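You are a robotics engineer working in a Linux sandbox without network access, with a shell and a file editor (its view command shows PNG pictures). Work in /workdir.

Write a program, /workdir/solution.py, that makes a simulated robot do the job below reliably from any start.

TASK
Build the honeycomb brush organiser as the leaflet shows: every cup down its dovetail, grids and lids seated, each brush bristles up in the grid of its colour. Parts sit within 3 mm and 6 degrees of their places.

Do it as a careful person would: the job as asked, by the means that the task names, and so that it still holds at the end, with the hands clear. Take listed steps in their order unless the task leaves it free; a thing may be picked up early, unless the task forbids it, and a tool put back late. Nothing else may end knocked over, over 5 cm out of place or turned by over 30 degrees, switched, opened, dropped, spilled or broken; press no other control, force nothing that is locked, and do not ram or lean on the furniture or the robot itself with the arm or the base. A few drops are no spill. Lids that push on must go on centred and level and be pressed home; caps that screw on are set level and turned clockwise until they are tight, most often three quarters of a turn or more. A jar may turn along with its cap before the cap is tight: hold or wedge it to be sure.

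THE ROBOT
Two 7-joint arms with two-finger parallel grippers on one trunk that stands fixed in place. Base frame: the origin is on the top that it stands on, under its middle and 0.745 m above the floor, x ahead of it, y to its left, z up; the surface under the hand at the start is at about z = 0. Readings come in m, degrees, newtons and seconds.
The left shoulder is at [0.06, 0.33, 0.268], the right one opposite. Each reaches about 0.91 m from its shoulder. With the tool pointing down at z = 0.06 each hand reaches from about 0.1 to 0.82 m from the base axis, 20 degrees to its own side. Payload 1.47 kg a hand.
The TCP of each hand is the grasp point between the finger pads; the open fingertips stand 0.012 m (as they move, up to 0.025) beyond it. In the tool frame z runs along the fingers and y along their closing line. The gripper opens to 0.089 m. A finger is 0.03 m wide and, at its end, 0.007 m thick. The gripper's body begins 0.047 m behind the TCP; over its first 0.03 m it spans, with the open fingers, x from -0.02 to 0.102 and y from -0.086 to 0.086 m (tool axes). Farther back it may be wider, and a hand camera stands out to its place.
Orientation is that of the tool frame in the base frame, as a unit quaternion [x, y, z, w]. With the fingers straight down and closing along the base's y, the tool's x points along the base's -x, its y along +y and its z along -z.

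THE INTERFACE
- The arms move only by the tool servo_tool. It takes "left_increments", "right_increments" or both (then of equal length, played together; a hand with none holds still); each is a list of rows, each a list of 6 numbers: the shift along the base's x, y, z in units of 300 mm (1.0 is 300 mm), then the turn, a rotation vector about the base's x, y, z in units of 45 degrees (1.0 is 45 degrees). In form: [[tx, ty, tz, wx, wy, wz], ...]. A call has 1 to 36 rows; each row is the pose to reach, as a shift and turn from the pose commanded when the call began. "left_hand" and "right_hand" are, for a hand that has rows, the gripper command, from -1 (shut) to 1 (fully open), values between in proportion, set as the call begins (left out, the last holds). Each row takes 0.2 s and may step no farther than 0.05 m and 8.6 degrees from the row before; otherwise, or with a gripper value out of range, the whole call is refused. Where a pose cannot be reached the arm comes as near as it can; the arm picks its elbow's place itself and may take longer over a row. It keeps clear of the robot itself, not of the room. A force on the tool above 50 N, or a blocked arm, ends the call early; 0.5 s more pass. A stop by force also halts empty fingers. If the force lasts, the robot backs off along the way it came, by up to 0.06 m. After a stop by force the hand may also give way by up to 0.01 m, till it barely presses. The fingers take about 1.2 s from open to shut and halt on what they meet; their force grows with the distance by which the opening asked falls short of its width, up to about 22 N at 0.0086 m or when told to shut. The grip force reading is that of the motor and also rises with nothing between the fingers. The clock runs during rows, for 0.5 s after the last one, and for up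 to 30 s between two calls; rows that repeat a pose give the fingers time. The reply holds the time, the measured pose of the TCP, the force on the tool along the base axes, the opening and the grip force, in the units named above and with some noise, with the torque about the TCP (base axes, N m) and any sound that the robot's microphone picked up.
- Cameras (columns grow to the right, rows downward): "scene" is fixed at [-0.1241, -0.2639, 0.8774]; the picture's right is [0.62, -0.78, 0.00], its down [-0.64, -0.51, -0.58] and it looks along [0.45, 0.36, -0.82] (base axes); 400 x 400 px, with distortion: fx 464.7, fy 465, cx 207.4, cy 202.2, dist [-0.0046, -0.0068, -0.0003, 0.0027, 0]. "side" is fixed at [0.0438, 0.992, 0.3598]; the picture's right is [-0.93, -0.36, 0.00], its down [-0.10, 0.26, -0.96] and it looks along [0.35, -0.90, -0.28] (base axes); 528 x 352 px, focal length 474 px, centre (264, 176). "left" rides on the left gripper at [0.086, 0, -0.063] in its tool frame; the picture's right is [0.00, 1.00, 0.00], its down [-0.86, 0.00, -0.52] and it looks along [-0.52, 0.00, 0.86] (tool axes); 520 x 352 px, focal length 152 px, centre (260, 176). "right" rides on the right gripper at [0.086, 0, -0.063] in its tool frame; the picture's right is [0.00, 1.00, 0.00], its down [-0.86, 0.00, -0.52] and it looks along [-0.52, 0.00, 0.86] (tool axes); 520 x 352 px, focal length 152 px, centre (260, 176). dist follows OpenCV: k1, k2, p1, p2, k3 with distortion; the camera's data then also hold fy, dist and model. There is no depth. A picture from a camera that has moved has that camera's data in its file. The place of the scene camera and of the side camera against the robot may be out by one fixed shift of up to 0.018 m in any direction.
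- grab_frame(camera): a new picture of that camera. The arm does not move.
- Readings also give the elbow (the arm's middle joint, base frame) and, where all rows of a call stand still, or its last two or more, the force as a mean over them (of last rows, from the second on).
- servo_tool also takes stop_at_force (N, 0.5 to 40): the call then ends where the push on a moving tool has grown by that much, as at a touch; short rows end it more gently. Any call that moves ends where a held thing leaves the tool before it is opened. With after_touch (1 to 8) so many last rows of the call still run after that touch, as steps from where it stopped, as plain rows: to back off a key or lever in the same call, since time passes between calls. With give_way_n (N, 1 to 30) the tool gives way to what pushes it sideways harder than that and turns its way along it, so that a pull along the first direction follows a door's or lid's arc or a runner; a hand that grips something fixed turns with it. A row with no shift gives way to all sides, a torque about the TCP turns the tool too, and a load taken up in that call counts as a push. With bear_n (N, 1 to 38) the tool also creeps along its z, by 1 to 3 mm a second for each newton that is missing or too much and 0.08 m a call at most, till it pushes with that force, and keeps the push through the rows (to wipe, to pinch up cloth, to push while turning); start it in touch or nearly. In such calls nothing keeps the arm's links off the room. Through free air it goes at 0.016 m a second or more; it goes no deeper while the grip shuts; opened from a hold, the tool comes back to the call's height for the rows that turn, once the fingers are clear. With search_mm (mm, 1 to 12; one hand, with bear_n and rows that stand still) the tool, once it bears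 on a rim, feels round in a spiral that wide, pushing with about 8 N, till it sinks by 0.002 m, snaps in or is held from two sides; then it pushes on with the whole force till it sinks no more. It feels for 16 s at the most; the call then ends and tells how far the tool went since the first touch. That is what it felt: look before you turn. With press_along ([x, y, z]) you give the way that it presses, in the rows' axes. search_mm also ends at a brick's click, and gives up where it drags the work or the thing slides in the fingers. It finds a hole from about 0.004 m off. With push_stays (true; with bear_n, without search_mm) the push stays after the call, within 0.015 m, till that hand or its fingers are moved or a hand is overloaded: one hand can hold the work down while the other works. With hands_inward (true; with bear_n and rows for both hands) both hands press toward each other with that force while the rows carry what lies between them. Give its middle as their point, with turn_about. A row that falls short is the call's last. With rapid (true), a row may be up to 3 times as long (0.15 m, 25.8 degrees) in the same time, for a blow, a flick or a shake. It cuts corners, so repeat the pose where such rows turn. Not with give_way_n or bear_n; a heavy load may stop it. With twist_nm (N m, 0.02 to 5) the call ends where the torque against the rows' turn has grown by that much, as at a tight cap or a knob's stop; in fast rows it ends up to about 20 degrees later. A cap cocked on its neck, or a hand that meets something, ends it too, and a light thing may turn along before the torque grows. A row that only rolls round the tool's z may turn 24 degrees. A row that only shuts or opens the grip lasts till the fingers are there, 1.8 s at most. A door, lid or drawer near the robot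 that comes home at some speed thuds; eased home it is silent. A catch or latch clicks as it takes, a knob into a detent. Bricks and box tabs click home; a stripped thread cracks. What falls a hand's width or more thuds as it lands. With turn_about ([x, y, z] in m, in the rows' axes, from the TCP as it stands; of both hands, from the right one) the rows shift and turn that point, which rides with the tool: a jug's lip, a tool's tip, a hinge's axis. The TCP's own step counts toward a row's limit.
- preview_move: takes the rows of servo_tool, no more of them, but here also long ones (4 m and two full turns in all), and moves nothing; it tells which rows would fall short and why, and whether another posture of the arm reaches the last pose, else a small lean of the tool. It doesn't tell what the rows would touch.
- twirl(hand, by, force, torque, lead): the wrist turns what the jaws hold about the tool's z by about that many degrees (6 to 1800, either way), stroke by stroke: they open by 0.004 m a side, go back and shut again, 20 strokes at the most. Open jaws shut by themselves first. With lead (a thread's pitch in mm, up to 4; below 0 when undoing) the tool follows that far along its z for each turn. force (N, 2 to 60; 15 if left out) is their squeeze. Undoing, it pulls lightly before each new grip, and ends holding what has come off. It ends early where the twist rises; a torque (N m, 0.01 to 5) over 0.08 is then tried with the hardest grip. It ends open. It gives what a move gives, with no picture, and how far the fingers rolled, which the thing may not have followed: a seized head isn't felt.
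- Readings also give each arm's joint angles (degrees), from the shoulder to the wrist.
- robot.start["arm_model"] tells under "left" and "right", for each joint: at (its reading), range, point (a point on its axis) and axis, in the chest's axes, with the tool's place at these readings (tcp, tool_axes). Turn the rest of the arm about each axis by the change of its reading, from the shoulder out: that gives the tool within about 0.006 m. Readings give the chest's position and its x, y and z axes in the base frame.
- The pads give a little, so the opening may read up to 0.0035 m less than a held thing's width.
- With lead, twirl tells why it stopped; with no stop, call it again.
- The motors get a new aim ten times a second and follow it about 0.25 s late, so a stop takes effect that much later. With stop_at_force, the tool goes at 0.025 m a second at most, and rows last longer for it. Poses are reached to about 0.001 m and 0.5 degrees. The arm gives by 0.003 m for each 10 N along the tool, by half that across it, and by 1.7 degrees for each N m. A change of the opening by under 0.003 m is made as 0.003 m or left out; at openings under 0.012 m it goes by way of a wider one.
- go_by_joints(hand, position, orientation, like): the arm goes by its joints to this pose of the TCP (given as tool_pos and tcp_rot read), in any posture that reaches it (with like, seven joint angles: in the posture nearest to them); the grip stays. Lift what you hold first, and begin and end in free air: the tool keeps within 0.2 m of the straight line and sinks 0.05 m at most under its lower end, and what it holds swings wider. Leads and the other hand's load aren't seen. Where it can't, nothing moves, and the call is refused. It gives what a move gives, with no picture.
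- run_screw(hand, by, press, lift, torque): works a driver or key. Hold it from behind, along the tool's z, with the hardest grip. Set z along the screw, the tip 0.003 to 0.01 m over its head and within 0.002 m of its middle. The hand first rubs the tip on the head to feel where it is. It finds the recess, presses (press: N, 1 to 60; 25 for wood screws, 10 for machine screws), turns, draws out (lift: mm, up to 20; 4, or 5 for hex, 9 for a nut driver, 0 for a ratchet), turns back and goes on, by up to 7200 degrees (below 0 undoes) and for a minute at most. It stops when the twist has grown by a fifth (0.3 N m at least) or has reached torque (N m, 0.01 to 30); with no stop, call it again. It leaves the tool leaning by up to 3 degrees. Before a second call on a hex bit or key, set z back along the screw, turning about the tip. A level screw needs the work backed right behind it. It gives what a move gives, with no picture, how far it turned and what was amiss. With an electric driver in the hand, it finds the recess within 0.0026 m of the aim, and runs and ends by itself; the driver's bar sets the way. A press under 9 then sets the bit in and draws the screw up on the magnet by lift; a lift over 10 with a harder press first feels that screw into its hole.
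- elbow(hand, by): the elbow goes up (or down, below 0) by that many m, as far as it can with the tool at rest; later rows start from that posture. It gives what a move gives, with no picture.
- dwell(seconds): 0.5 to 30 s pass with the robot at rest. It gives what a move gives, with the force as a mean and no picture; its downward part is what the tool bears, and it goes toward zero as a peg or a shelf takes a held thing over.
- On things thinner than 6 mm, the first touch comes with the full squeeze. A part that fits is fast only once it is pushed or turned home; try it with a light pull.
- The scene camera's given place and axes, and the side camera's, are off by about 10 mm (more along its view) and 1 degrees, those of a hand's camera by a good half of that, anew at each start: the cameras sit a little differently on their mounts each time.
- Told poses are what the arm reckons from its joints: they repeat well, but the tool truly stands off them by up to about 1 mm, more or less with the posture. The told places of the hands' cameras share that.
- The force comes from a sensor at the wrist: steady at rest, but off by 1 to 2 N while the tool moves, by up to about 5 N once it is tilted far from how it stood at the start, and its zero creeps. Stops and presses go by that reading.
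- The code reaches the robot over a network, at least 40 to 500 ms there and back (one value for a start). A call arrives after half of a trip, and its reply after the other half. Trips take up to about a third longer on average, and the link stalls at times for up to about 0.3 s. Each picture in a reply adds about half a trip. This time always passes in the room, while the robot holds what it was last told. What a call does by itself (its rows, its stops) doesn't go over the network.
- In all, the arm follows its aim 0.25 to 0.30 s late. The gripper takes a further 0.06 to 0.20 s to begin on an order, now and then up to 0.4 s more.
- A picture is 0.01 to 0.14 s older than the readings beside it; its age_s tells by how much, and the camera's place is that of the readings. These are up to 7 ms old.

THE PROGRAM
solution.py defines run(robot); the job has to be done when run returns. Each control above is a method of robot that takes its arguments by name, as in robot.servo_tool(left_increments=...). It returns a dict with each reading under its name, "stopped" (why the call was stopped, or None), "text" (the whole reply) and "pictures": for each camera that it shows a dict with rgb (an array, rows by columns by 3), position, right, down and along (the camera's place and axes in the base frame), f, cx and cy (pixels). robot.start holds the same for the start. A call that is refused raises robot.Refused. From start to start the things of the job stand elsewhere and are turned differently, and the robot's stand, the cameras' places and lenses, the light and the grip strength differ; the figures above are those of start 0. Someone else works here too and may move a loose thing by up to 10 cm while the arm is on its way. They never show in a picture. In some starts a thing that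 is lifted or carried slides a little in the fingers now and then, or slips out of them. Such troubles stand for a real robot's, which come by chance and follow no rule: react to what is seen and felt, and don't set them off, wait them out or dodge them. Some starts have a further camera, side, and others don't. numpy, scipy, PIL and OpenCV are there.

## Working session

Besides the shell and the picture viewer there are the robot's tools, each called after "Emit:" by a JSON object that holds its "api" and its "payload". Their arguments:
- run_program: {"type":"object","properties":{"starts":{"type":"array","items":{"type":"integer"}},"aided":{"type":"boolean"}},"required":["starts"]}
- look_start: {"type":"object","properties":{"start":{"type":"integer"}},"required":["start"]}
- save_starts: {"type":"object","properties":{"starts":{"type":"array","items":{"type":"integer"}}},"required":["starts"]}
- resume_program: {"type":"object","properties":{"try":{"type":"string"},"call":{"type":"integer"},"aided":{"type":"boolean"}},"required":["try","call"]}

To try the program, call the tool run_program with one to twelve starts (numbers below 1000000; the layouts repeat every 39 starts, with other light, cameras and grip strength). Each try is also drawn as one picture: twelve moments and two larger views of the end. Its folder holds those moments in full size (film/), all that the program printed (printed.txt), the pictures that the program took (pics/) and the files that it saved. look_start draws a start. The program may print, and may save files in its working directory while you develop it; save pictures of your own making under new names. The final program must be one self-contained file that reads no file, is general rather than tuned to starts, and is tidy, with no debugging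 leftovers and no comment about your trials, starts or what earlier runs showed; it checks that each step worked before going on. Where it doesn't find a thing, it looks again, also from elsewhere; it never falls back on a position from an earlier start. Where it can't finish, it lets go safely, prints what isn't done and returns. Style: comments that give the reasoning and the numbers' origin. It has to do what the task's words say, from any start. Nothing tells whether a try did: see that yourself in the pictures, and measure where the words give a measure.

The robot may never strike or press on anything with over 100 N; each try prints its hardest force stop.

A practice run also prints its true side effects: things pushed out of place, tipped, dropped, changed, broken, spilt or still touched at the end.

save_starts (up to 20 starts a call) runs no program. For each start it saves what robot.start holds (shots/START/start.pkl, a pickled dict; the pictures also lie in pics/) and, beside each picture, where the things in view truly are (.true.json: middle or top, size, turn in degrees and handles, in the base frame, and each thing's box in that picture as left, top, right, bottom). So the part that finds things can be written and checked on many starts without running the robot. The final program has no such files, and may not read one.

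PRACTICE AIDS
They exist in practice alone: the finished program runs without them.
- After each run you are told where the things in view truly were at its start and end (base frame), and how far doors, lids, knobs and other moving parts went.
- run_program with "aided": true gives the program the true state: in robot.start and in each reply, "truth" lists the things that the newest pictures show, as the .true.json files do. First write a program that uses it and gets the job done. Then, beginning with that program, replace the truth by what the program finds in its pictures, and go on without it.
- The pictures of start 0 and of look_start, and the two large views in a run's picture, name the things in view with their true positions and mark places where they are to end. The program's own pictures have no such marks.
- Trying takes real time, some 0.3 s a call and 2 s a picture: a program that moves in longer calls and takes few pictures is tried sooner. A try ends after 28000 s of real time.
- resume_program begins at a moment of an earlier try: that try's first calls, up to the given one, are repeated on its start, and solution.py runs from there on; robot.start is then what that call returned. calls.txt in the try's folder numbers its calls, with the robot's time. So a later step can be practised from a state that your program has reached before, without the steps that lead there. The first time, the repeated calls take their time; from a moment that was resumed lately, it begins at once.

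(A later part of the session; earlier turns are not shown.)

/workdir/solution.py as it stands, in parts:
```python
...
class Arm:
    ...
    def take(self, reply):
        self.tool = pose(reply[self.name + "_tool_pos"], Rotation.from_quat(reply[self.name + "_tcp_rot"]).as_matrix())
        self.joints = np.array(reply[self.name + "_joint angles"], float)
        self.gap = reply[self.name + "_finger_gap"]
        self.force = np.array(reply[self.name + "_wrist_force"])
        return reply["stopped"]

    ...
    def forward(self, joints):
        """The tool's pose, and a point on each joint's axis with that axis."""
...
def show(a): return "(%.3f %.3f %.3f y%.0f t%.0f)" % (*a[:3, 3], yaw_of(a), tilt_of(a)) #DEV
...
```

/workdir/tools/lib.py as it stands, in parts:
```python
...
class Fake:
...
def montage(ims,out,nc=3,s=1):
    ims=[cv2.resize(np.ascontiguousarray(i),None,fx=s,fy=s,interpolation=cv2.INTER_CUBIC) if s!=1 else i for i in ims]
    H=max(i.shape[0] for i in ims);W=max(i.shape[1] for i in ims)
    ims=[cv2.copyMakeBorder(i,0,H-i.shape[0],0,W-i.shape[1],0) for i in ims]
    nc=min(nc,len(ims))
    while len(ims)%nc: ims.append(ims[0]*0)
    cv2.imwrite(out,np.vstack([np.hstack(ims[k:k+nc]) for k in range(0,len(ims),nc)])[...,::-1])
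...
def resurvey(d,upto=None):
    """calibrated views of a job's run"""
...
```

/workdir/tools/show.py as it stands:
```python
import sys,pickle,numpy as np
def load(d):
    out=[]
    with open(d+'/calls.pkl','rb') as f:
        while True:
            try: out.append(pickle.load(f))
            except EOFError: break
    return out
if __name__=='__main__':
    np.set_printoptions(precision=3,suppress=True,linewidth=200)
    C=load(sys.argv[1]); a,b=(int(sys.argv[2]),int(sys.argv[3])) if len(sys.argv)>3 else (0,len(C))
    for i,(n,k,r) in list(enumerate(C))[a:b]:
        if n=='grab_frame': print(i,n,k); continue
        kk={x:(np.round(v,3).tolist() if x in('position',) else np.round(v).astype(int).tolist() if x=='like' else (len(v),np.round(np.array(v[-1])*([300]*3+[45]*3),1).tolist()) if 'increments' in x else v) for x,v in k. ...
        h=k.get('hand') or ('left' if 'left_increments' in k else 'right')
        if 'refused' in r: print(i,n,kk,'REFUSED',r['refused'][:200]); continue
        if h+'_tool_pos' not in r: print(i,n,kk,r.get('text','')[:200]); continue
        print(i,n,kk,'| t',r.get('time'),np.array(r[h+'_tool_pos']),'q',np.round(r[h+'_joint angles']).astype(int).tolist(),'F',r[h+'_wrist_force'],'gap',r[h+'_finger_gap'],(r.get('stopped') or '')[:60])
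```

```bash
cd /workdir && grep -n -A40 "PICK" runs/013_start5/printed.txt | sed -n '16,60p' | cut -c1-200; ./py tools/show.py runs/013_start5 140 160 | cut -c1-330
```

```text
48-126 lower 5 d(-0.9 0.2 2.5|-0.3 0.2 -0.0) [-1.3 -0.3  0. ]
49-127 lower 12 d(-0.9 -0.0 2.5|-0.3 0.1 -0.0) [-1.2 -0.3  0.4]
50-128 lower 25 d(-0.8 -0.2 2.4|-0.1 0.1 -0.1) [-5.6  0.7  9.9]
51-134 stand 0.68 98 d(-0.2 -0.0 0.0|0.0 0.0 -0.0)
52-134 seated? tall 0.67 74 d(-0.0 -1.4 0.8|-0.2 0.2 -0.1)
53:134 PICK tall (0.443 0.394 0.005 y-59 t13) left grasp (0.004 -0.007 0.094 y120 t30) cost 1.9 0.0 0.0 to (0.399 0.191 0.012 y178 t0)
54-134 travel left (0.459 0.369 0.173 y-69 t154) [7, -8, 0, 138, -33, 56, 85] 1
55-140 sight tall 0.63 66 like 1.00 d(0.6 -1.0 0.5|-0.1 -0.9 1.0)
56-140 rail [12, 0, 0, -2, -16, -15]
57-142 sight tall 0.68 67 like 1.00 d(0.9 0.0 1.0|-0.0 -0.2 0.0)
58-142 rail [12, 0, 1, -2, -16, -15]
59-144 down d(-0.6 0.3 -0.2|0.1 0.1 -0.2) [-0.7 -0.5 -0.5]
60-146 grip 0.0593 [-0.7 -0.3 -0.4]
61-149 travel left (0.396 0.197 0.224 y118 t150) [11, -35, 0, 156, 34, 44, -73] 2
62-154 held tall 0.42 67 d(0.4 -0.2 -0.5|-0.7 -1.5 -0.5)
63-154   slid 0.46 72 d(-0.9 0.5 -1.2|0.3 3.3 0.5)
64-154 stand 0.27 9 d(-0.1 -0.4 -0.0|0.0 0.0 -0.0)
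65-154 travel left (0.346 0.193 0.229 y59 t175) [22, -30, 0, 144, 5, 66, -101] 1
66-156 travel left (0.346 0.193 0.229 y129 t175) [24, -34, 0, 149, 3, 61, -28] 1
67-158 travel left (0.346 0.193 0.229 y-111 t175) [29, -30, 0, 144, -5, 66, 101] 1
68-162 stand 0.60 331 d(0.1 -0.0 0.0|-0.0 -0.0 -0.2)
69-Setback: the stand is not where it was.
70-164 travel left (0.397 0.196 0.224 y116 t153) [12, -33, 0, 154, 29, 45, -68] 1
71-169 held tall 0.55 72 d(0.5 0.2 -1.1|0.1 -0.9 0.1)
72-169 stand 0.51 12 d(-0.3 0.2 0.0|-0.0 -0.0 0.1)
73-170 held tall 0.53 72 d(-0.1 -0.0 -0.2|-0.1 -0.4 0.1)
74-170 stand 0.55 12 d(-0.1 0.0 0.0|-0.0 -0.0 -0.0)
75-175 entry d(0.5 -0.8 -0.1|-0.3 0.5 0.3) [-0.2 -0.5 -0.8]
76-176 lower 5 d(-0.1 -0.7 61.3|-0.5 0.6 0.3) [-0.3 -0.4 -0.4]
77-180 lower 10 d(0.2 0.0 3.2|-0.2 -0.2 0.1) [-0.1 -0.2  0.4]
78-181 lower 12 d(0.4 0.3 3.2|-0.5 -0.1 0.2) [-0.5 -0.2  0.8]
79-182 lower 25 d(0.7 0.5 3.2|-0.7 -0.0 0.2) [-6.4  0.6 13.4]
80-Setback: the tall does not go down into its place.
81-186 travel left (0.397 0.196 0.222 y115 t152) [12, -33, 0, 155, 31, 45, -70] 1
82-187 held tall 0.59 71 d(-0.7 0.1 0.5|-0.6 -1.2 -0.3)
83-187 stand 0.24 11 d(0.3 -0.3 -0.0|0.0 0.0 0.0)
84-187 travel left (0.346 0.193 0.227 y59 t175) [22, -30, 0, 145, 5, 66, -101] 1
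85-189 travel left (0.346 0.193 0.227 y129 t175) [24, -34, 0, 149, 3, 61, -28] 1
86-191 travel left (0.346 0.193 0.227 y-111 t175) [29, -30, 0, 145, -5, 66, 101] 1
87-195 stand 0.61 325 d(0.4 0.0 0.0|-0.0 0.0 0.2)
88-Setback: the stand is not where it was.
89-197 put down tall (0.210 0.307 0.000 y90 t0)
90-197 travel left (0.215 0.309 0.223 y31 t151) [-9, -41, 0, 152, 10, 96, -160] 1
91-204 held tall 0.61 71 d(-0.1 0.5 0.1|-0.1 -0.1 -0.0)
92-213 sight tall 0.63 67 like 1.00 d(-0.5 -1.5 -0.5|0.2 -0.2 0.3)
140 grab_frame {'camera': 'left'}
141 servo_tool {'left_increments': (8, [0.3, -0.9, -36.4, 0.1, 0.1, -0.4]), 'stop_at_force': 5} | t 224.7 [0.209 0.305 0.092] q [-20, -21, 22, 162, -167, -39, -129] F [-0.1, -0.6, -0.1] gap 0.0652 
142 servo_tool {'left_increments': (1, [0.0, 0.0, 0.0, 0.0, 0.0, 0.0]), 'left_hand': -1.0} | t 226.8 [0.209 0.305 0.092] q [-20, -21, 22, 162, -167, -39, -129] F [-0.1, -0.6, 0.2] gap 0.0511 
143 servo_tool {'left_increments': (8, [0.0, 0.0, 130.7, 0.0, 0.0, 0.0])} | t 229.1 [0.209 0.305 0.223] q [-20, -36, 17, 148, -169, -67, -130] F [-0.4, -0.7, -1.0] gap 0.0511 
144 go_by_joints {'hand': 'left', 'position': [0.486, 0.166, 0.465], 'like': [1, -40, 8, 143, -85, -2, 20]} REFUSED it found no way there; nothing moved
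145 servo_tool {'left_increments': (1, [0.0, 0.0, 0.0, 0.0, 0.0, 0.0]), 'left_hand': -1.0} | t 230.3 [0.209 0.305 0.223] q [-20, -36, 17, 148, -169, -67, -130] F [-0.4, -0.8, -0.8] gap 0.0511 
146 go_by_joints {'hand': 'left', 'position': [0.499, 0.172, 0.452], 'like': [-12, -41, 21, 143, -80, -2, 16]} REFUSED it found no way there; nothing moved
147 servo_tool {'left_increments': (1, [0.0, 0.0, 0.0, 0.0, 0.0, 0.0]), 'left_hand': -1.0} | t 231.6 [0.209 0.305 0.223] q [-20, -36, 17, 148, -169, -67, -130] F [-0.4, -0.8, -0.7] gap 0.0511 
148 go_by_joints {'hand': 'left', 'position': [0.515, 0.204, 0.468], 'like': [-31, -48, 36, 142, -69, 2, 6]} REFUSED it found no way there; nothing moved
149 servo_tool {'left_increments': (1, [0.0, 0.0, 0.0, 0.0, 0.0, 0.0]), 'left_hand': -1.0} | t 232.8 [0.209 0.305 0.223] q [-20, -36, 17, 148, -169, -67, -130] F [-0.3, -0.6, -0.8] gap 0.0511 
150 go_by_joints {'hand': 'left', 'position': [0.422, 0.072, 0.378], 'like': [18, -39, 8, 151, -85, 1, -30]} REFUSED it found no way there; nothing moved
151 servo_tool {'left_increments': (1, [0.0, 0.0, 0.0, 0.0, 0.0, 0.0]), 'left_hand': -1.0} | t 234.1 [0.209 0.305 0.223] q [-20, -36, 17, 148, -169, -67, -130] F [-0.3, -0.7, -0.9] gap 0.0511 
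152 go_by_joints {'hand': 'left', 'position': [0.423, 0.072, 0.378], 'like': [18, -39, 8, 151, -85, 1, -7]} REFUSED it found no way there; nothing moved
153 servo_tool {'left_increments': (1, [0.0, 0.0, 0.0, 0.0, 0.0, 0.0]), 'left_hand': -1.0} | t 235.5 [0.209 0.305 0.223] q [-20, -36, 17, 148, -169, -67, -130] F [-0.4, -0.7, -0.8] gap 0.0511 
154 go_by_joints {'hand': 'left', 'position': [0.422, 0.073, 0.379], 'like': [18, -39, 8, 151, -85, 1, -52]} REFUSED it found no way there; nothing moved
155 servo_tool {'left_increments': (1, [0.0, 0.0, 0.0, 0.0, 0.0, 0.0]), 'left_hand': -1.0} | t 237.1 [0.209 0.305 0.223] q [-20, -36, 17, 148, -169, -67, -130] F [-0.2, -0.7, -0.8] gap 0.0511 
156 go_by_joints {'hand': 'left', 'position': [0.423, 0.075, 0.379], 'like': [18, -39, 8, 151, -85, 1, -75]} REFUSED it found no way there; nothing moved
157 servo_tool {'left_increments': (1, [0.0, 0.0, 0.0, 0.0, 0.0, 0.0]), 'left_hand': -1.0} | t 238.3 [0.209 0.305 0.223] q [-20, -36, 17, 148, -169, -67, -130] F [-0.4, -0.7, -0.7] gap 0.0511 
158 go_by_joints {'hand': 'left', 'position': [0.424, 0.073, 0.378], 'like': [18, -39, 8, 151, -85, 1, 15]} REFUSED it found no way there; nothing moved
```

```bash
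cd /workdir && sed -n '28,47p;121,162p;176,232p' runs/013_start3/printed.txt | grep -v travel | cut -c1-150; grep calibrated runs/013_start*/printed.txt | cut -c1-160
```

```text
69 PICK tall (0.388 0.433 0.007 y7 t0) left grasp (0.000 0.000 0.092 y-30 t0) cost 0.0 0.0 0.0 to (0.408 0.181 0.012 y129 t0)
100 sight tall 0.65 78 like 1.00 d(1.8 -0.8 1.0|-0.3 -0.6 -0.1)
100 rail [15, -5, -6, -10, -16, -15]
102 sight tall 0.67 85 like 1.00 d(-0.1 0.3 0.4|0.1 0.3 0.1)
102 rail [19, -7, -6, -10, -17, -16]
105 down d(0.4 0.3 0.1|-0.2 -0.4 0.2) [ 0.2 -0.1  0.2]
107 grip 0.0512 [ 0.1 -0.1  0.1]
113 held tall 0.64 96 d(0.2 0.9 -0.9|0.1 -1.3 0.4)
113 stand 0.72 95 d(0.2 -0.0 -0.0|0.0 -0.0 0.1)
116 held tall 0.64 96 d(0.0 0.1 0.1|0.0 0.2 0.1)
116 stand 0.71 98 d(-0.3 -0.1 -0.0|-0.0 -0.0 0.2)
119 entry d(0.7 -0.3 0.2|0.1 0.4 0.1) [ 0.1 -0.1 -0.4]
123 lower 5 d(0.8 0.6 2.2|0.3 -0.0 -0.2) [-0.3  0.4  1. ]
124 lower 12 d(1.0 0.4 2.2|0.3 0.1 -0.2) [-1.6  4.   7.1]
125 lower 25 d(1.5 0.7 2.0|0.2 0.4 -0.1) [-5.9  3.8 15.7]
130 stand 0.71 99 d(0.1 0.3 -0.0|0.0 -0.0 -0.1)
130 seated? tall 0.65 76 d(-0.2 0.4 0.1|0.1 -0.2 0.2)
280 PICK low (0.292 0.603 0.007 y-124 t1) left grasp (0.000 0.000 0.059 y-30 t0) cost 0.3 0.0 0.8 to (0.322 0.214 0.026 y9 t0)
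286 sight low 0.57 74 like 1.00 d(-0.4 -0.1 -0.0|-0.3 0.9 0.3)
286 rail [12, -12, -10, -4, -6, -8]
288 sight low 0.62 79 like 1.00 d(-0.2 0.3 0.7|0.4 -0.2 0.5)
288 rail [19, -15, -10, -4, -9, -12]
290 down d(-0.1 -0.2 0.1|-0.2 -0.1 -0.2) [-0.1  0.2 -0.3]
292 grip 0.0512 [-0.1  0.3  0.3]
299 held low 0.57 86 d(0.2 0.7 -0.3|0.0 -0.2 -0.0)
299 stand 0.64 400 d(0.0 -0.2 0.0|-0.0 0.0 0.1)
301 held low 0.57 89 d(0.3 0.0 -0.3|0.2 -0.0 0.1)
301 stand 0.58 382 d(-0.1 0.1 0.0|-0.0 -0.0 0.3)
305 entry d(-1.0 0.3 -0.0|-0.1 -0.0 0.1) [ 0.1 -0.1 -0.4]
308 lower 5 d(-0.9 -0.7 -1.8|-0.1 -0.1 0.1) [-0.2 -0.4  0. ]
312 stand 0.60 391 d(0.0 -0.0 0.0|-0.0 -0.0 -0.2)
312 seated? low 0.51 49 d(0.7 -1.3 0.3|-1.4 -1.8 0.4)
312 PICK lid (0.219 -0.030 0.008 y30 t0) left grasp (0.000 -0.000 0.039 y-90 t0) cost 0.0 0.0 0.6 to (0.325 0.212 0.051 y69 t0)
318 sight lid 0.70 38 like 1.00 d(0.3 -0.7 0.1|0.4 0.3 -0.3)
321 sight lid 0.48 54 like 0.23 d(0.5 -0.3 0.2|0.8 0.1 0.3)
323 down d(-0.3 0.6 -0.6|-0.1 -0.0 -0.1) [ 0.   0.2 -0.1]
325 grip 0.0149 [-0.1  0.3  0. ]
330 held lid 0.75 35 d(-1.9 0.8 0.3|-0.0 -0.6 0.5)
330 stand 0.62 425 d(0.1 -0.0 0.0|-0.0 -0.0 -0.1)
330 base 0.47 44 d(0.0 -0.3 0.0|0.0 0.0 0.1)
332 held lid 0.72 37 d(-0.1 0.1 0.2|0.2 0.2 0.1)
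332 stand 0.54 382 d(-0.1 0.1 0.0|-0.0 -0.0 0.1)
332 base 0.47 23 d(-0.4 0.3 -0.0|0.0 -0.0 -0.2)
Setback: something is in the way of the lid.
342 held lid 0.77 35 d(-0.6 0.1 0.1|-0.1 0.3 1.2)
342 stand 0.62 470 d(-0.1 -0.3 0.0|0.0 -0.0 -0.1)
342 base 0.47 59 d(0.1 -0.1 0.0|0.0 0.0 -0.1)
344 held lid 0.63 35 d(-0.1 0.0 -0.0|-0.1 0.0 -0.9)
344 stand 0.57 455 d(0.1 0.3 0.0|0.0 -0.0 0.1)
344 base 0.42 46 d(0.1 0.1 -0.0|-0.0 0.0 0.0)
347 entry d(-0.1 0.2 -0.0|0.0 0.0 -0.2) [ 0.1 -0.1 -0.1]
349 lower 5 d(0.0 -0.2 -0.4|-0.3 0.0 0.2) [-1.6 -0.6  3.1]
353 stand 0.64 459 d(-0.2 -0.2 0.0|0.0 -0.0 -0.1)
353 seated? lid 0.77 52 d(-1.3 1.4 0.1|0.5 -0.7 -59.6)
369 base 0.51 24 d(-0.4 0.2 -0.0|0.0 -0.0 -0.3)
371 held lid 0.73 37 d(0.1 0.1 -0.0|0.2 0.0 -0.1)
371 stand 0.56 391 d(-0.0 0.0 0.0|-0.0 -0.0 -0.3)
371 base 0.63 23 d(0.0 -0.1 0.0|0.0 0.0 0.0)
Setback: something is in the way of the lid.
377 held lid 0.71 38 d(-0.7 0.1 -0.3|-0.2 0.7 2.0)
377 stand 0.62 430 d(0.1 -0.4 0.0|-0.0 -0.0 0.2)
377 base 0.43 44 d(0.0 -0.1 0.0|0.0 0.0 -0.0)
379 held lid 0.68 37 d(0.1 0.1 0.1|0.0 0.5 0.4)
379 stand 0.54 390 d(0.0 0.3 0.0|-0.0 -0.0 -0.1)
379 base 0.53 23 d(-0.2 0.1 -0.0|0.0 -0.0 -0.2)
Setback: something is in the way of the lid.
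385 held lid 0.68 38 d(-0.0 -0.1 0.0|-0.0 -0.3 0.3)
385 stand 0.62 428 d(0.2 0.1 0.0|-0.0 -0.0 0.1)
385 base 0.46 42 d(0.4 -0.4 0.0|0.0 0.0 -0.3)
387 held lid 0.68 37 d(0.0 0.1 0.0|0.1 0.7 0.2)
387 stand 0.51 389 d(-0.2 0.1 0.0|-0.0 -0.0 0.0)
387 base 0.51 21 d(-0.5 0.3 -0.0|0.0 -0.0 -0.1)
Setback: something is in the way of the lid.
392 put down lid (0.450 0.360 0.000 y-135 t0)
394 held lid 0.71 38 d(-0.1 -0.1 0.2|-0.1 -0.1 -0.0)
404 sight lid 0.71 47 like 1.00 d(1.3 0.4 0.5|-0.8 0.3 0.6)
404 PICK lid (0.227 -0.110 0.008 y25 t1) left grasp (0.000 -0.000 0.039 y-90 t0) cost 0.0 0.0 0.5 to (0.324 0.212 0.051 y68 t0)
409 sight lid 0.77 39 like 1.00 d(0.8 -0.7 0.4|-0.1 -0.7 0.4)
413 sight lid 0.58 51 like 0.08 d(0.8 -0.9 0.3|1.4 0.7 -0.3)
416 down d(0.1 -0.9 0.7|-0.1 -0.2 0.2) [-0.1  0.   0. ]
418 grip 0.0149 [ 0.1 -0.1 -0.1]
423 held lid 0.53 34 d(-0.4 0.6 -0.3|-0.3 -2.7 1.3)
423 stand 0.61 426 d(0.1 -0.2 0.0|-0.0 -0.0 -0.1)
423 base 0.44 42 d(0.2 0.1 0.0|0.0 0.0 -0.1)
425 held lid 0.70 34 d(-1.8 0.3 -0.0|-0.1 2.6 -0.7)
425 stand 0.58 403 d(0.1 -0.1 0.0|-0.0 -0.0 0.0)
425 base 0.59 24 d(-0.2 0.2 0.0|-0.0 0.0 0.1)
428 held lid 0.75 34 d(-0.5 0.0 0.6|-0.0 0.9 -0.4)
428 stand 0.58 377 d(-0.3 0.0 0.0|-0.0 -0.0 0.1)
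428 base 0.77 22 d(-0.2 0.2 -0.0|-0.0 0.0 0.2)
431 entry d(-0.2 0.1 0.2|0.2 0.1 -0.1) [-0.1  0.3 -0.2]
432 lower 5 d(0.7 0.0 10.8|0.2 0.1 -0.1) [-0.5  0.2 -0.2]
434 lower 10 d(1.0 -0.1 9.5|0.2 0.1 -0.1) [-0.6  0.4  0.8]
Setback: the lid does not go down into its place.
440 held lid 0.70 33 d(-1.0 -0.1 0.0|0.4 2.0 -3.0)
440 stand 0.62 473 d(0.1 0.0 0.0|-0.0 0.0 -0.1)
440 base 0.54 67 d(-0.2 -0.0 0.0|-0.0 -0.0 0.2)
442 held lid 0.72 34 d(0.1 0.0 -0.1|0.1 1.3 -0.5)
442 stand 0.53 459 d(-0.2 -0.0 0.0|0.0 0.0 -0.1)
442 base 0.62 51 d(-0.4 0.2 -0.0|-0.0 -0.0 0.1)
445 entry d(-0.1 -0.3 0.1|0.1 0.5 -0.3) [-0.4  0.3  0. ]
447 lower 5 d(0.0 -0.7 4.3|0.2 0.4 -0.3) [ 0.   1.3 -0.7]
448 lower 12 d(-0.6 -0.2 -0.2|0.1 0.3 -0.3) [0.6 0.3 0.3]
452 stand 0.59 444 d(0.3 -0.1 0.0|0.0 0.0 0.2)
452 seated? lid 0.81 52 d(-1.4 1.0 -0.1|0.4 -1.3 -60.7)
runs/013_start0/printed.txt:37 calibrated left 7 0.81 (0.273 0.141 0.000 y30 t0) d(3.8 3.7 -6.9|0.7 -0.3 0.0)
runs/013_start0/printed.txt:62 calibrated right 5 0.68 (0.273 0.141 0.000 y-90 t0) d(-1.1 3.5 0.0|-0.5 0.0 0.6)
runs/013_start1/printed.txt:40 calibrated left 8 0.84 (0.353 0.209 0.000 y3 t0) d(0.9 -6.3 1.8|-0.2 -0.1 0.1)
runs/013_start1/printed.txt:70 calibrated right 5 0.71 (0.353 0.209 0.000 y-118 t0) d(3.5 -1.7 5.7|0.5 -0.3 0.0)
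runs/013_start3/printed.txt:39 calibrated left 8 0.74 (0.374 0.222 0.000 y9 t0) d(1.1 -9.9 3.8|0.5 0.3 0.2)
runs/013_start3/printed.txt:69 calibrated right 4 0.79 (0.374 0.222 0.000 y-111 t0) d(-1.2 -0.7 20.2|-0.6 0.0 -0.1)
runs/013_start5/printed.txt:37 calibrated left 8 0.69 (0.346 0.193 0.000 y-3 t0) d(-0.3 8.5 -6.6|0.1 0.2 0.2)
runs/013_start5/printed.txt:65 calibrated right 5 0.84 (0.346 0.193 0.000 y-63 t0) d(-2.6 2.8 -2.4|-0.1 -0.3 -0.3)
```

```bash
cd /workdir && cat > /tmp/t2.py <<'EOF'
from lib import *
d=sys.argv[1]; ts=list(map(float,sys.argv[2:]))
C,A,V,stand=resurvey(d)
ims=[]
for t in ts:
    v=min(V,key=lambda v:abs(v.t-t)); ims.append(v.rgb[20:260,130:390])
montage(ims,'v/a.png',3,2)
EOF
cp /tmp/t2.py tools/at.py; ./py tools/at.py runs/013_start3 312 330 333 345 353 427
```

```text
(no output)
```

View /workdir/v/a.png

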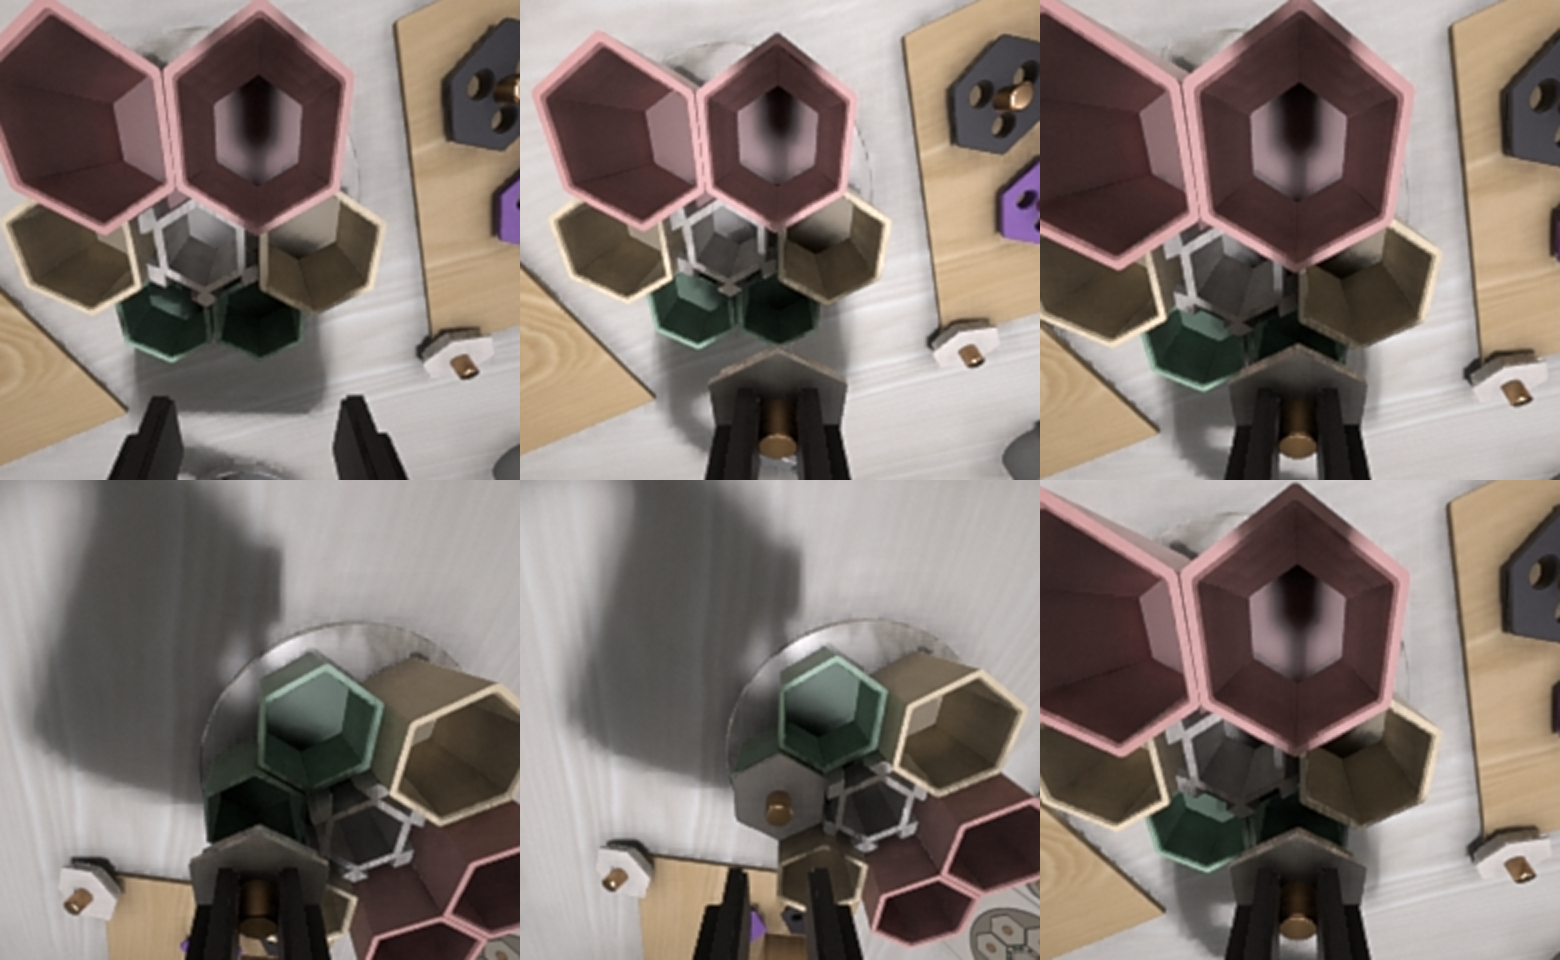

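```bash
cd /workdir && ./py tools/show.py runs/013_start3 | grep "stop_at_force" | awk -F'| t ' '{print}' | sed -n '1,200p' | grep -E "t (33[3-7]|37[2-5]|38[0-3]|38[8-9]|39[0-1]|349|43[0-5])\." | cut -c1-230
cat > /tmp/t3.py <<'EOF'
from lib import *
C=load('runs/013_start5'); arm=Arm(Fake(C[0][2]),'left'); arm.take(C[143][2])
a=arm.joints; b=np.array([22,-43,0,139,-3,64,170.]); b=np.array([12,-33,0,150,0,62,-60.])
def mv(q):
    T=arm.forward(q)[0]; return dict(hand='left',position=T[:3,3].round(4).tolist(),orientation=Rotation.from_matrix(T[:3,:3]).as_quat().round(5).tolist(),like=q.round(1).tolist())
for s in np.linspace(0,1,11): print(s,show(arm.forward(a+(b-a)*s)[0]),(a+(b-a)*s).round())
L={s:mv(a+(b-a)*s) for s in (0,.2,.3,.4,.5,.6,.7,.8,1)}
open('solution.py','w').write('''
L=%r
def run(robot):
    def go(s):
        try:
            r=robot.go_by_joints(**L[s]); print(s,'ok',r['time'],r['left_joint angles'],L[s]['like'],r['stopped']); return True
        except robot.Refused as e: print(s,'refused',e)
    if go(1): go(0)
    for s in (.5,0,.4,0,.3,.7,1,.7,.3,0,.2,.8,1,.8,.6,.4,.2,0): go(s)
'''%L)
EOF
./py /tmp/t3.py; sed -n 140,146p runs/013_start5/calls.txt | cut -c1-150
```

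```text
209 servo_tool {'left_increments': (6, [0.1, 0.9, -28.0, 0.0, 0.1, -0.0]), 'stop_at_force': 5} | t 334.8 [0.326 0.213 0.11 ] q [23, -25, 1, 162, 1, 42, 3] F [-0.1, 0.0, -0.3] gap 0.0149 stopped in row 6 (left hand): the force on t
240 servo_tool {'left_increments': (6, [-0.3, 0.5, -28.0, -0.4, 0.4, -0.0]), 'stop_at_force': 5} | t 373.4 [0.324 0.214 0.111] q [23, -26, 1, 164, 1, 42, 2] F [-0.2, 0.0, 0.3] gap 0.0149 stopped in row 6 (left hand): the force on 
248 servo_tool {'left_increments': (6, [0.2, 0.1, -27.8, 0.4, 0.8, 0.4]), 'stop_at_force': 5} | t 381.6 [0.325 0.213 0.11 ] q [22, -25, 2, 162, 1, 43, 4] F [-0.3, -0.2, 0.6] gap 0.0149 stopped in row 6 (left hand): the force on th
256 servo_tool {'left_increments': (6, [0.1, 0.4, -27.6, 0.2, 0.7, 0.1]), 'stop_at_force': 5} | t 389.6 [0.325 0.213 0.11 ] q [22, -25, 2, 162, 2, 43, 4] F [-0.7, -0.4, 0.6] gap 0.0149 stopped in row 6 (left hand): the force on th
285 servo_tool {'left_increments': (6, [0.2, -0.0, -27.8, 0.6, 0.8, 0.1]), 'stop_at_force': 5} | t 430.0 [0.328 0.212 0.105] q [23, -22, 1, 161, 0, 42, 3] F [-0.3, 0.2, -0.1] gap 0.0149 
287 servo_tool {'left_increments': (4, [0.0, 0.0, -15.5, 0.0, 0.0, 0.0]), 'stop_at_force': 5} | t 432.4 [0.329 0.212 0.102] q [23, -22, 1, 161, 0, 42, 3] F [-0.5, 0.2, -0.2] gap 0.0149 stopped in row 3 (left hand): the force on th
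288 servo_tool {'left_increments': (3, [0.0, 0.0, -12.3, 0.0, 0.0, 0.0]), 'stop_at_force': 10} | t 433.6 [0.329 0.212 0.1  ] q [23, -22, 1, 161, 0, 41, 3] F [-0.6, 0.4, 0.8] gap 0.0152 stopped in row 2 (left hand): the force on th
0.0 (0.209 0.305 0.223 y175 t180) [ -20.  -36.   17.  148. -169.  -67. -130.]
0.1 (0.278 0.238 0.223 y29 t160) [ -17.  -36.   15.  148. -152.  -54. -123.]
0.2 (0.348 0.189 0.251 y22 t142) [ -13.  -35.   13.  149. -136.  -41. -116.]
0.30000000000000004 (0.413 0.168 0.295 y15 t128) [ -10.  -35.   12.  149. -119.  -28. -109.]
0.4 (0.465 0.178 0.337 y8 t118) [  -7.  -35.   10.  149. -102.  -15. -102.]
0.5 (0.500 0.212 0.362 y1 t115) [ -4. -34.   8. 149. -85.  -2. -95.]
0.6000000000000001 (0.515 0.257 0.362 y-7 t118) [ -1. -34.   7. 149. -68.  11. -88.]
0.7000000000000001 (0.506 0.297 0.335 y-14 t127) [  2. -34.   5. 149. -51.  23. -81.]
0.8 (0.474 0.316 0.291 y-21 t142) [  6. -34.   3. 150. -34.  36. -74.]
0.9 (0.423 0.306 0.244 y-30 t159) [  9. -33.   2. 150. -17.  49. -67.]
1.0 (0.358 0.267 0.210 y-132 t179) [ 12. -33.   0. 150.   0.  62. -60.]
140 222.3 s grab_frame
141 224.7 s servo_tool
142 226.8 s servo_tool
143 229.1 s servo_tool
144 230.3 s servo_tool
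145 231.6 s servo_tool
146 232.8 s servo_tool
```

Emit:
{"api": "resume_program", "payload": {"try": "runs/013_start5", "call": 143}}

```text
start 5: the program ran to its end; ended at 247 s after 19 calls; force stops 0; side effects: hc cup1 is still touched; picture: runs/014_start5/film.png
truly, at the start (base frame, m): honeycomb stand middle [0.346, 0.193, 0.036], turned 57.0 degrees; tall hexagon cup middle [0.345, 0.377, 0.054], turned 114.0 degrees; black brush grid middle [0.385, 0.0, 0.022], turned -90.0 degrees; black eye brush middle [0.365, -0.066, 0.088], turned -90.0 degrees; black eye brush middle [0.408, -0.111, 0.088], turned -90.0 degrees; black eye brush middle [0.365, -0.156, 0.088], turned -90.0 degrees; tall hexagon cup middle [0.455, 0.39, 0.05], turned 121.0 degrees; purple brush grid middle [0.317, -0.025, 0.022], turned -90.0 degrees; purple cheek brush middle [0.408, -0.066, 0.088], turned -90.0 degrees; purple cheek brush middle [0.365, -0.111, 0.088], turned -90.0 degrees; purple cheek brush middle [0.408, -0.156, 0.088], turned -90.0 degrees; medium hexagon cup middle [0.236, 0.476, 0.043], turned -90.0 degrees; hexagon lid middle [0.235, 0.014, 0.022], turned 101.0 degrees; medium hexagon cup middle [0.449, 0.504, 0.039], turned 116.0 degrees; hexagon lid middle [0.25, -0.075, 0.022], turned -90.0 degrees; low hexagon cup middle [0.211, 0.59, 0.03], turned -104.0 degrees
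truly, at the end (base frame, m): honeycomb stand middle [0.346, 0.193, 0.036], turned 57.0 degrees; tall hexagon cup middle [0.373, 0.234, 0.058], turned 58.0 degrees; black brush grid middle [0.385, 0.0, 0.022], turned -90.0 degrees; black eye brush middle [0.365, -0.066, 0.088], turned -90.0 degrees; black eye brush middle [0.408, -0.111, 0.088], turned -90.0 degrees; black eye brush middle [0.365, -0.156, 0.088], turned -90.0 degrees; tall hexagon cup middle [0.209, 0.309, 0.177], turned -90.0 degrees; purple brush grid middle [0.317, -0.025, 0.022], turned -90.0 degrees; purple cheek brush middle [0.408, -0.066, 0.088], turned -90.0 degrees; purple cheek brush middle [0.365, -0.111, 0.088], turned -90.0 degrees; purple cheek brush middle [0.408, -0.156, 0.088], turned -90.0 degrees; medium hexagon cup middle [0.236, 0.476, 0.043], turned -90.0 degrees; hexagon lid middle [0.235, 0.014, 0.022], turned 101.0 degrees; medium hexagon cup middle [0.449, 0.504, 0.039], turned 116.0 degrees; hexagon lid middle [0.25, -0.075, 0.022], turned -90.0 degrees; low hexagon cup middle [0.211, 0.59, 0.03], turned -104.0 degrees
1 refused it found no way there; nothing moved
0.5 refused it found no way there; nothing moved
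0 ok 230.4 [-18.2, -35.7, 16.0, 148.3, -169.9, -66.5, -129.4] [-19.7, -35.9, 16.8, 148.3, -169.4, -66.7, -130.4] None
0.4 ok 232.7 [-6.8, -34.6, 10.0, 148.7, -102.5, -15.1, -101.4] [-7.0, -34.7, 10.1, 149.0, -101.6, -15.2, -102.2] None
0 ok 235.1 [-17.0, -35.3, 15.2, 148.2, -170.4, -66.5, -128.5] [-19.7, -35.9, 16.8, 148.3, -169.4, -66.7, -130.4] None
0.3 ok 237.0 [-9.3, -34.6, 11.2, 148.4, -119.7, -27.9, -108.5] [-10.2, -35.0, 11.8, 148.8, -118.6, -28.1, -109.3] None
0.7 refused it found no way there; nothing moved
1 refused it found no way there; nothing moved
0.7 refused it found no way there; nothing moved
0.3 ok 238.4 [-9.3, -34.6, 11.1, 148.4, -119.7, -27.9, -108.5] [-10.2, -35.0, 11.8, 148.8, -118.6, -28.1, -109.3] None
0 ok 240.3 [-17.2, -35.5, 15.4, 148.3, -170.3, -66.5, -128.6] [-19.7, -35.9, 16.8, 148.3, -169.4, -66.7, -130.4] None
0.2 ok 241.9 [-13.2, -35.4, 13.6, 148.6, -135.8, -40.7, -115.9] [-13.4, -35.3, 13.4, 148.6, -135.5, -41.0, -116.3] None
0.8 refused it found no way there; nothing moved
1 refused it found no way there; nothing moved
0.8 refused it found no way there; nothing moved
0.6 refused it found no way there; nothing moved
0.4 ok 244.2 [-7.8, -34.5, 10.9, 148.3, -103.3, -15.4, -100.1] [-7.0, -34.7, 10.1, 149.0, -101.6, -15.2, -102.2] None
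0.2 ok 245.7 [-12.3, -35.0, 12.8, 148.4, -136.5, -40.6, -115.1] [-13.4, -35.3, 13.4, 148.6, -135.5, -41.0, -116.3] None
0 ok 247.3 [-16.9, -35.3, 15.1, 148.1, -170.5, -66.5, -128.5] [-19.7, -35.9, 16.8, 148.3, -169.4, -66.7, -130.4] None
```

```bash
cd /workdir && ./py tools/show.py runs/013_start5 128 140 | cut -c1-250; for d in runs/011_start2 runs/010_start9 runs/005_start2; do echo $d; ./py tools/show.py $d | grep go_by | grep -E "q \[[-0-9]+, [-0-9]+, [-0-9]+, [-0-9]+, [-0-9]+, -|REFUSED" | cut -c1-250 | head -8; done
```

```text
128 servo_tool {'left_increments': (7, [0.1, -0.0, -105.1, -0.3, 0.1, -0.0])} | t 205.9 [0.215 0.309 0.118] q [-8, -32, 0, 165, 12, 75, -164] F [-0.1, -0.8, -0.3] gap 0.0593 
129 servo_tool {'left_increments': (6, [0.0, 0.0, -26.0, 0.0, 0.0, 0.0]), 'stop_at_force': 3} | t 208.0 [0.215 0.309 0.095] q [-8, -28, 0, 166, 12, 69, -165] F [-0.1, -0.6, 0.6] gap 0.0593 stopped in row 6 (left hand): the force on the tool changed 
130 servo_tool {'left_increments': (1, [0.0, 0.0, 0.0, 0.0, 0.0, 0.0]), 'left_hand': 0.45819612263689513} | t 209.6 [0.215 0.309 0.095] q [-8, -28, 0, 166, 12, 69, -165] F [0.0, -0.7, 0.0] gap 0.0652 
131 servo_tool {'left_increments': (5, [16.8, 10.0, 34.9, 0.0, 0.0, 0.0])} | t 211.3 [0.232 0.319 0.13 ] q [-9, -29, -1, 160, 10, 76, -164] F [0.4, -0.8, -0.1] gap 0.0652 
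132 servo_tool {'left_increments': (3, [0.0, 0.0, 25.0, 0.0, 0.0, 0.0])} | t 212.6 [0.232 0.319 0.154] q [-9, -32, -2, 158, 10, 82, -163] F [0.1, -0.8, -0.3] gap 0.0652 
133 grab_frame {'camera': 'left'}
134 go_by_joints {'hand': 'left', 'position': [0.489, 0.365, 0.27], 'like': [-15, -32, 9, 156, -79, 12, -148]} | t 216.7 [0.489 0.365 0.269] q [-14, -32, 9, 156, -79, 13, -147] F [-0.9, -0.6, -1.6] gap 0.0652 
135 go_by_joints {'hand': 'left', 'position': [0.209, 0.305, 0.17], 'like': [-22, -33, 20, 155, -167, -57, -132]} | t 219.3 [0.209 0.305 0.17 ] q [-20, -32, 19, 155, -168, -56, -131] F [-0.2, -0.8, -0.3] gap 0.0652 
136 servo_tool {'left_increments': (1, [0.0, 0.0, 0.0, 0.0, 0.0, 0.0]), 'left_hand': 0.4606741573033708} | t 220.2 [0.209 0.305 0.17 ] q [-20, -32, 19, 155, -168, -56, -130] F [-0.4, -0.7, -0.4] gap 0.0652 
137 grab_frame {'camera': 'left'}
138 preview_move {'left_increments': (2, [-0.1, 0.6, -77.4, -0.1, -0.1, -0.1])} every row is in reach
139 servo_tool {'left_increments': (4, [-0.3, 0.6, -41.4, -0.1, -0.1, -0.1])} | t 222.2 [0.209 0.306 0.128] q [-20, -27, 20, 159, -167, -47, -130] F [0.0, -0.5, -0.3] gap 0.0652 
runs/011_start2
79 go_by_joints {'hand': 'left', 'position': [0.305, 0.216, 0.25], 'like': [25, -10, 0, 124, -174, -66, -130]} | t 69.9 [0.304 0.217 0.25 ] q [-2, -11, 23, 124, -175, -66, -136] F [-0.1, 0.0, -0.1] gap 0.0619 
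83 go_by_joints {'hand': 'left', 'position': [0.305, 0.216, 0.25], 'like': [25, -10, 0, 124, -174, -66, -80]} | t 72.2 [0.304 0.216 0.25 ] q [-4, -11, 25, 124, -175, -66, -87] F [0.0, -0.1, 0.2] gap 0.0619 
87 go_by_joints {'hand': 'left', 'position': [0.305, 0.216, 0.25], 'like': [25, -10, 0, 124, -174, -66, -30]} | t 74.7 [0.305 0.217 0.25 ] q [-6, -11, 26, 124, -175, -66, -37] F [0.3, 0.2, -0.2] gap 0.0619 
91 go_by_joints {'hand': 'left', 'position': [0.305, 0.216, 0.25], 'like': [25, -10, 0, 124, -174, -66, 30]} | t 77.3 [0.305 0.216 0.25 ] q [-2, -11, 24, 124, -175, -66, 24] F [0.2, 0.1, 0.0] gap 0.0619 
95 go_by_joints {'hand': 'left', 'position': [0.305, 0.216, 0.25], 'like': [25, -10, 0, 124, -174, -66, 80]} | t 79.8 [0.305 0.216 0.25 ] q [-4, -11, 25, 124, -175, -66, 74] F [0.0, 0.1, -0.2] gap 0.0619 
99 go_by_joints {'hand': 'left', 'position': [0.305, 0.216, 0.25], 'like': [25, -10, 0, 124, -174, -66, 130]} | t 82.1 [0.305 0.216 0.25 ] q [-7, -11, 27, 124, -174, -66, 123] F [0.0, 0.1, 0.1] gap 0.0619 
103 go_by_joints {'hand': 'left', 'position': [0.305, 0.216, 0.25], 'like': [-16, -13, 35, 124, -172, -66, 170]} | t 84.5 [0.304 0.216 0.25 ] q [-16, -12, 34, 124, -172, -67, 170] F [-0.1, 0.2, 0.1] gap 0.0619 
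107 go_by_joints {'hand': 'left', 'position': [0.305, 0.216, 0.25], 'like': [-16, -13, 35, 124, -172, -66, -140]} | t 92.0 [0.305 0.216 0.25 ] q [-13, -12, 33, 124, -173, -66, -139] F [0.2, 0.0, 0.0] gap 0.0619 
runs/010_start9
19 go_by_joints {'hand': 'right', 'position': [0.2, 0.17, 0.22], 'like': [74, 10, 0, 106, 0, 64, 54]} REFUSED it found no way there; nothing moved
20 go_by_joints {'hand': 'right', 'position': [0.18, 0.17, 0.22], 'like': [76, 9, 0, 108, 0, 64, 57]} REFUSED it found no way there; nothing moved
runs/005_start2Traceback (most recent call last):
  File "/workdir/tools/show.py", line 11, in <module>
    C=load(sys.argv[1]); a,b=(int(sys.argv[2]),int(sys.argv[3])) if len(sys.argv)>3 else (0,len(C))
  File "/workdir/tools/show.py", line 4, in load
    with open(d+'/calls.pkl','rb') as f:
         ~~~~^^^^^^^^^^^^^^^^^^^^^
FileNotFoundError: [Errno 2] No such file or directory: 'runs/005_start2/calls.pkl'
```

```bash
cd /workdir && cat > /tmp/t3.py <<'EOF'
from lib import *
C=load('runs/013_start5'); arm=Arm(Fake(C[0][2]),'left'); arm.take(C[143][2])
def mv(q):
    q=np.array(q,float); T=arm.forward(q)[0]; print(q,show(T)); return dict(hand='left',position=T[:3,3].round(4).tolist(),orientation=Rotation.from_matrix(T[:3,:3]).as_quat().round(5).tolist(),like=q.round(1).tolist())
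L=[mv(q) for q in [(-60,-35,12,149,-119,-28,-109),(-60,-35,8,149,-85,-2,-95),(-60,-34,5,149,-51,23,-81),(-60,-34,0,149,0,62,-81),(-60,-34,0,149,0,25,-81),(-60,-34,0,130,0,25,-81),(-60,-34,0,120,0,20,-81),(-60,-34,0,149,0,62,-81),(-60,-34,5,149,-51,23,-81),(-60,-35,12,149,-119,-28,-109),
 (-30,-35,12,149,-119,-28,-109),(-30,-34,5,149,-51,23,-81),(-30,-35,12,149,-119,-28,-109),(-10,-35,12,149,-119,-28,-109),(-10,-35,12,160,-119,-28,-109),(-10,-34,5,160,-51,23,-81),(2,-34,5,149,-51,23,-81)]]
open('solution.py','w').write('''
L=%r
def run(robot):
    for k in L:
        try:
            r=robot.go_by_joints(**k); print('ok',r['time'],[round(x) for x in r['left_joint angles']],k['like'],r['stopped'])
        except robot.Refused as e: print('refused',k['like'])
'''%L)
EOF
./py /tmp/t3.py; grep -o "leaflet([^)]*)" runs/013_start5/printed.txt | head -1
```

```text
[ -60.  -35.   12.  149. -119.  -28. -109.] (0.410 0.494 0.291 y65 t128)
[-60. -35.   8. 149. -85.  -2. -95.] (0.400 0.633 0.368 y57 t114)
[-60. -34.   5. 149. -51.  23. -81.] (0.298 0.711 0.342 y48 t127)
[-60. -34.   0. 149.   0.  62. -81.] (0.216 0.600 0.223 y-39 t177)
[-60. -34.   0. 149.   0.  25. -81.] (0.280 0.711 0.326 y-39 t140)
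[-60. -34.   0. 130.   0.  25. -81.] (0.300 0.745 0.520 y-39 t121)
[-60. -34.   0. 120.   0.  20. -81.] (0.297 0.741 0.647 y-39 t106)
[-60. -34.   0. 149.   0.  62. -81.] (0.216 0.600 0.223 y-39 t177)
[-60. -34.   5. 149. -51.  23. -81.] (0.298 0.711 0.342 y48 t127)
[ -60.  -35.   12.  149. -119.  -28. -109.] (0.410 0.494 0.291 y65 t128)
[ -30.  -35.   12.  149. -119.  -28. -109.] (0.445 0.297 0.291 y35 t128)
[-30. -34.   5. 149. -51.  23. -81.] (0.456 0.541 0.342 y18 t127)
[ -30.  -35.   12.  149. -119.  -28. -109.] (0.445 0.297 0.291 y35 t128)
[ -10.  -35.   12.  149. -119.  -28. -109.] (0.410 0.167 0.291 y15 t128)
[ -10.  -35.   12.  160. -119.  -28. -109.] (0.358 0.177 0.206 y5 t138)
[-10. -34.   5. 160. -51.  23. -81.] (0.456 0.393 0.238 y9 t136)
[  2. -34.   5. 149. -51.  23. -81.] (0.508 0.299 0.342 y-14 t127)
leaflet(0.521 0.128 0.002 y1 t30)
```

Emit:
{"api": "resume_program", "payload": {"try": "runs/013_start5", "call": 143}}

```text
start 5: the program ran to its end; ended at 239 s after 17 calls; force stops 0; side effects: hc cup1 is still touched; picture: runs/015_start5/film.png
truly, at the start (base frame, m): honeycomb stand middle [0.346, 0.193, 0.036], turned 57.0 degrees; tall hexagon cup middle [0.345, 0.377, 0.054], turned 114.0 degrees; black brush grid middle [0.385, 0.0, 0.022], turned -90.0 degrees; black eye brush middle [0.365, -0.066, 0.088], turned -90.0 degrees; black eye brush middle [0.408, -0.111, 0.088], turned -90.0 degrees; black eye brush middle [0.365, -0.156, 0.088], turned -90.0 degrees; tall hexagon cup middle [0.455, 0.39, 0.05], turned 121.0 degrees; purple brush grid middle [0.317, -0.025, 0.022], turned -90.0 degrees; purple cheek brush middle [0.408, -0.066, 0.088], turned -90.0 degrees; purple cheek brush middle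 [0.365, -0.111, 0.088], turned -90.0 degrees; purple cheek brush middle [0.408, -0.156, 0.088], turned -90.0 degrees; medium hexagon cup middle [0.236, 0.476, 0.043], turned -90.0 degrees; hexagon lid middle [0.235, 0.014, 0.022], turned 101.0 degrees; medium hexagon cup middle [0.449, 0.504, 0.039], turned 116.0 degrees; hexagon lid middle [0.25, -0.075, 0.022], turned -90.0 degrees; low hexagon cup middle [0.211, 0.59, 0.03], turned -104.0 degrees
truly, at the end (base frame, m): honeycomb stand middle [0.346, 0.193, 0.036], turned 57.0 degrees; tall hexagon cup middle [0.373, 0.234, 0.058], turned 58.0 degrees; black brush grid middle [0.385, 0.0, 0.022], turned -90.0 degrees; black eye brush middle [0.365, -0.066, 0.088], turned -90.0 degrees; black eye brush middle [0.408, -0.111, 0.088], turned -90.0 degrees; black eye brush middle [0.365, -0.156, 0.088], turned -90.0 degrees; tall hexagon cup middle [0.383, 0.163, 0.169], turned -34.0 degrees; purple brush grid middle [0.317, -0.025, 0.022], turned -90.0 degrees; purple cheek brush middle [0.408, -0.066, 0.088], turned -90.0 degrees; purple cheek brush middle [0.365, -0.111, 0.088], turned -90.0 degrees; purple cheek brush middle [0.408, -0.156, 0.088], turned -90.0 degrees; medium hexagon cup middle [0.236, 0.476, 0.043], turned -90.0 degrees; hexagon lid middle [0.235, 0.014, 0.022], turned 101.0 degrees; medium hexagon cup middle [0.449, 0.504, 0.039], turned 116.0 degrees; hexagon lid middle [0.25, -0.075, 0.022], turned -90.0 degrees; low hexagon cup middle [0.211, 0.59, 0.03], turned -104.0 degrees
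ok 231.0 [-58, -35, 11, 148, -121, -27, -107] [-60.0, -35.0, 12.0, 149.0, -119.0, -28.0, -109.0] None
refused [-60.0, -35.0, 8.0, 149.0, -85.0, -2.0, -95.0]
refused [-60.0, -34.0, 5.0, 149.0, -51.0, 23.0, -81.0]
refused [-60.0, -34.0, 0.0, 149.0, 0.0, 62.0, -81.0]
refused [-60.0, -34.0, 0.0, 149.0, 0.0, 25.0, -81.0]
refused [-60.0, -34.0, 0.0, 130.0, 0.0, 25.0, -81.0]
refused [-60.0, -34.0, 0.0, 120.0, 0.0, 20.0, -81.0]
refused [-60.0, -34.0, 0.0, 149.0, 0.0, 62.0, -81.0]
refused [-60.0, -34.0, 5.0, 149.0, -51.0, 23.0, -81.0]
ok 233.2 [-58, -35, 11, 148, -121, -27, -107] [-60.0, -35.0, 12.0, 149.0, -119.0, -28.0, -109.0] None
ok 234.7 [-29, -35, 12, 149, -120, -28, -108] [-30.0, -35.0, 12.0, 149.0, -119.0, -28.0, -109.0] None
refused [-30.0, -34.0, 5.0, 149.0, -51.0, 23.0, -81.0]
ok 235.7 [-29, -35, 12, 149, -120, -28, -108] [-30.0, -35.0, 12.0, 149.0, -119.0, -28.0, -109.0] None
ok 237.0 [-10, -35, 12, 148, -120, -28, -108] [-10.0, -35.0, 12.0, 149.0, -119.0, -28.0, -109.0] None
ok 238.3 [-8, -34, 11, 160, -121, -27, -108] [-10.0, -35.0, 12.0, 160.0, -119.0, -28.0, -109.0] None
refused [-10.0, -34.0, 5.0, 160.0, -51.0, 23.0, -81.0]
refused [2.0, -34.0, 5.0, 149.0, -51.0, 23.0, -81.0]
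```

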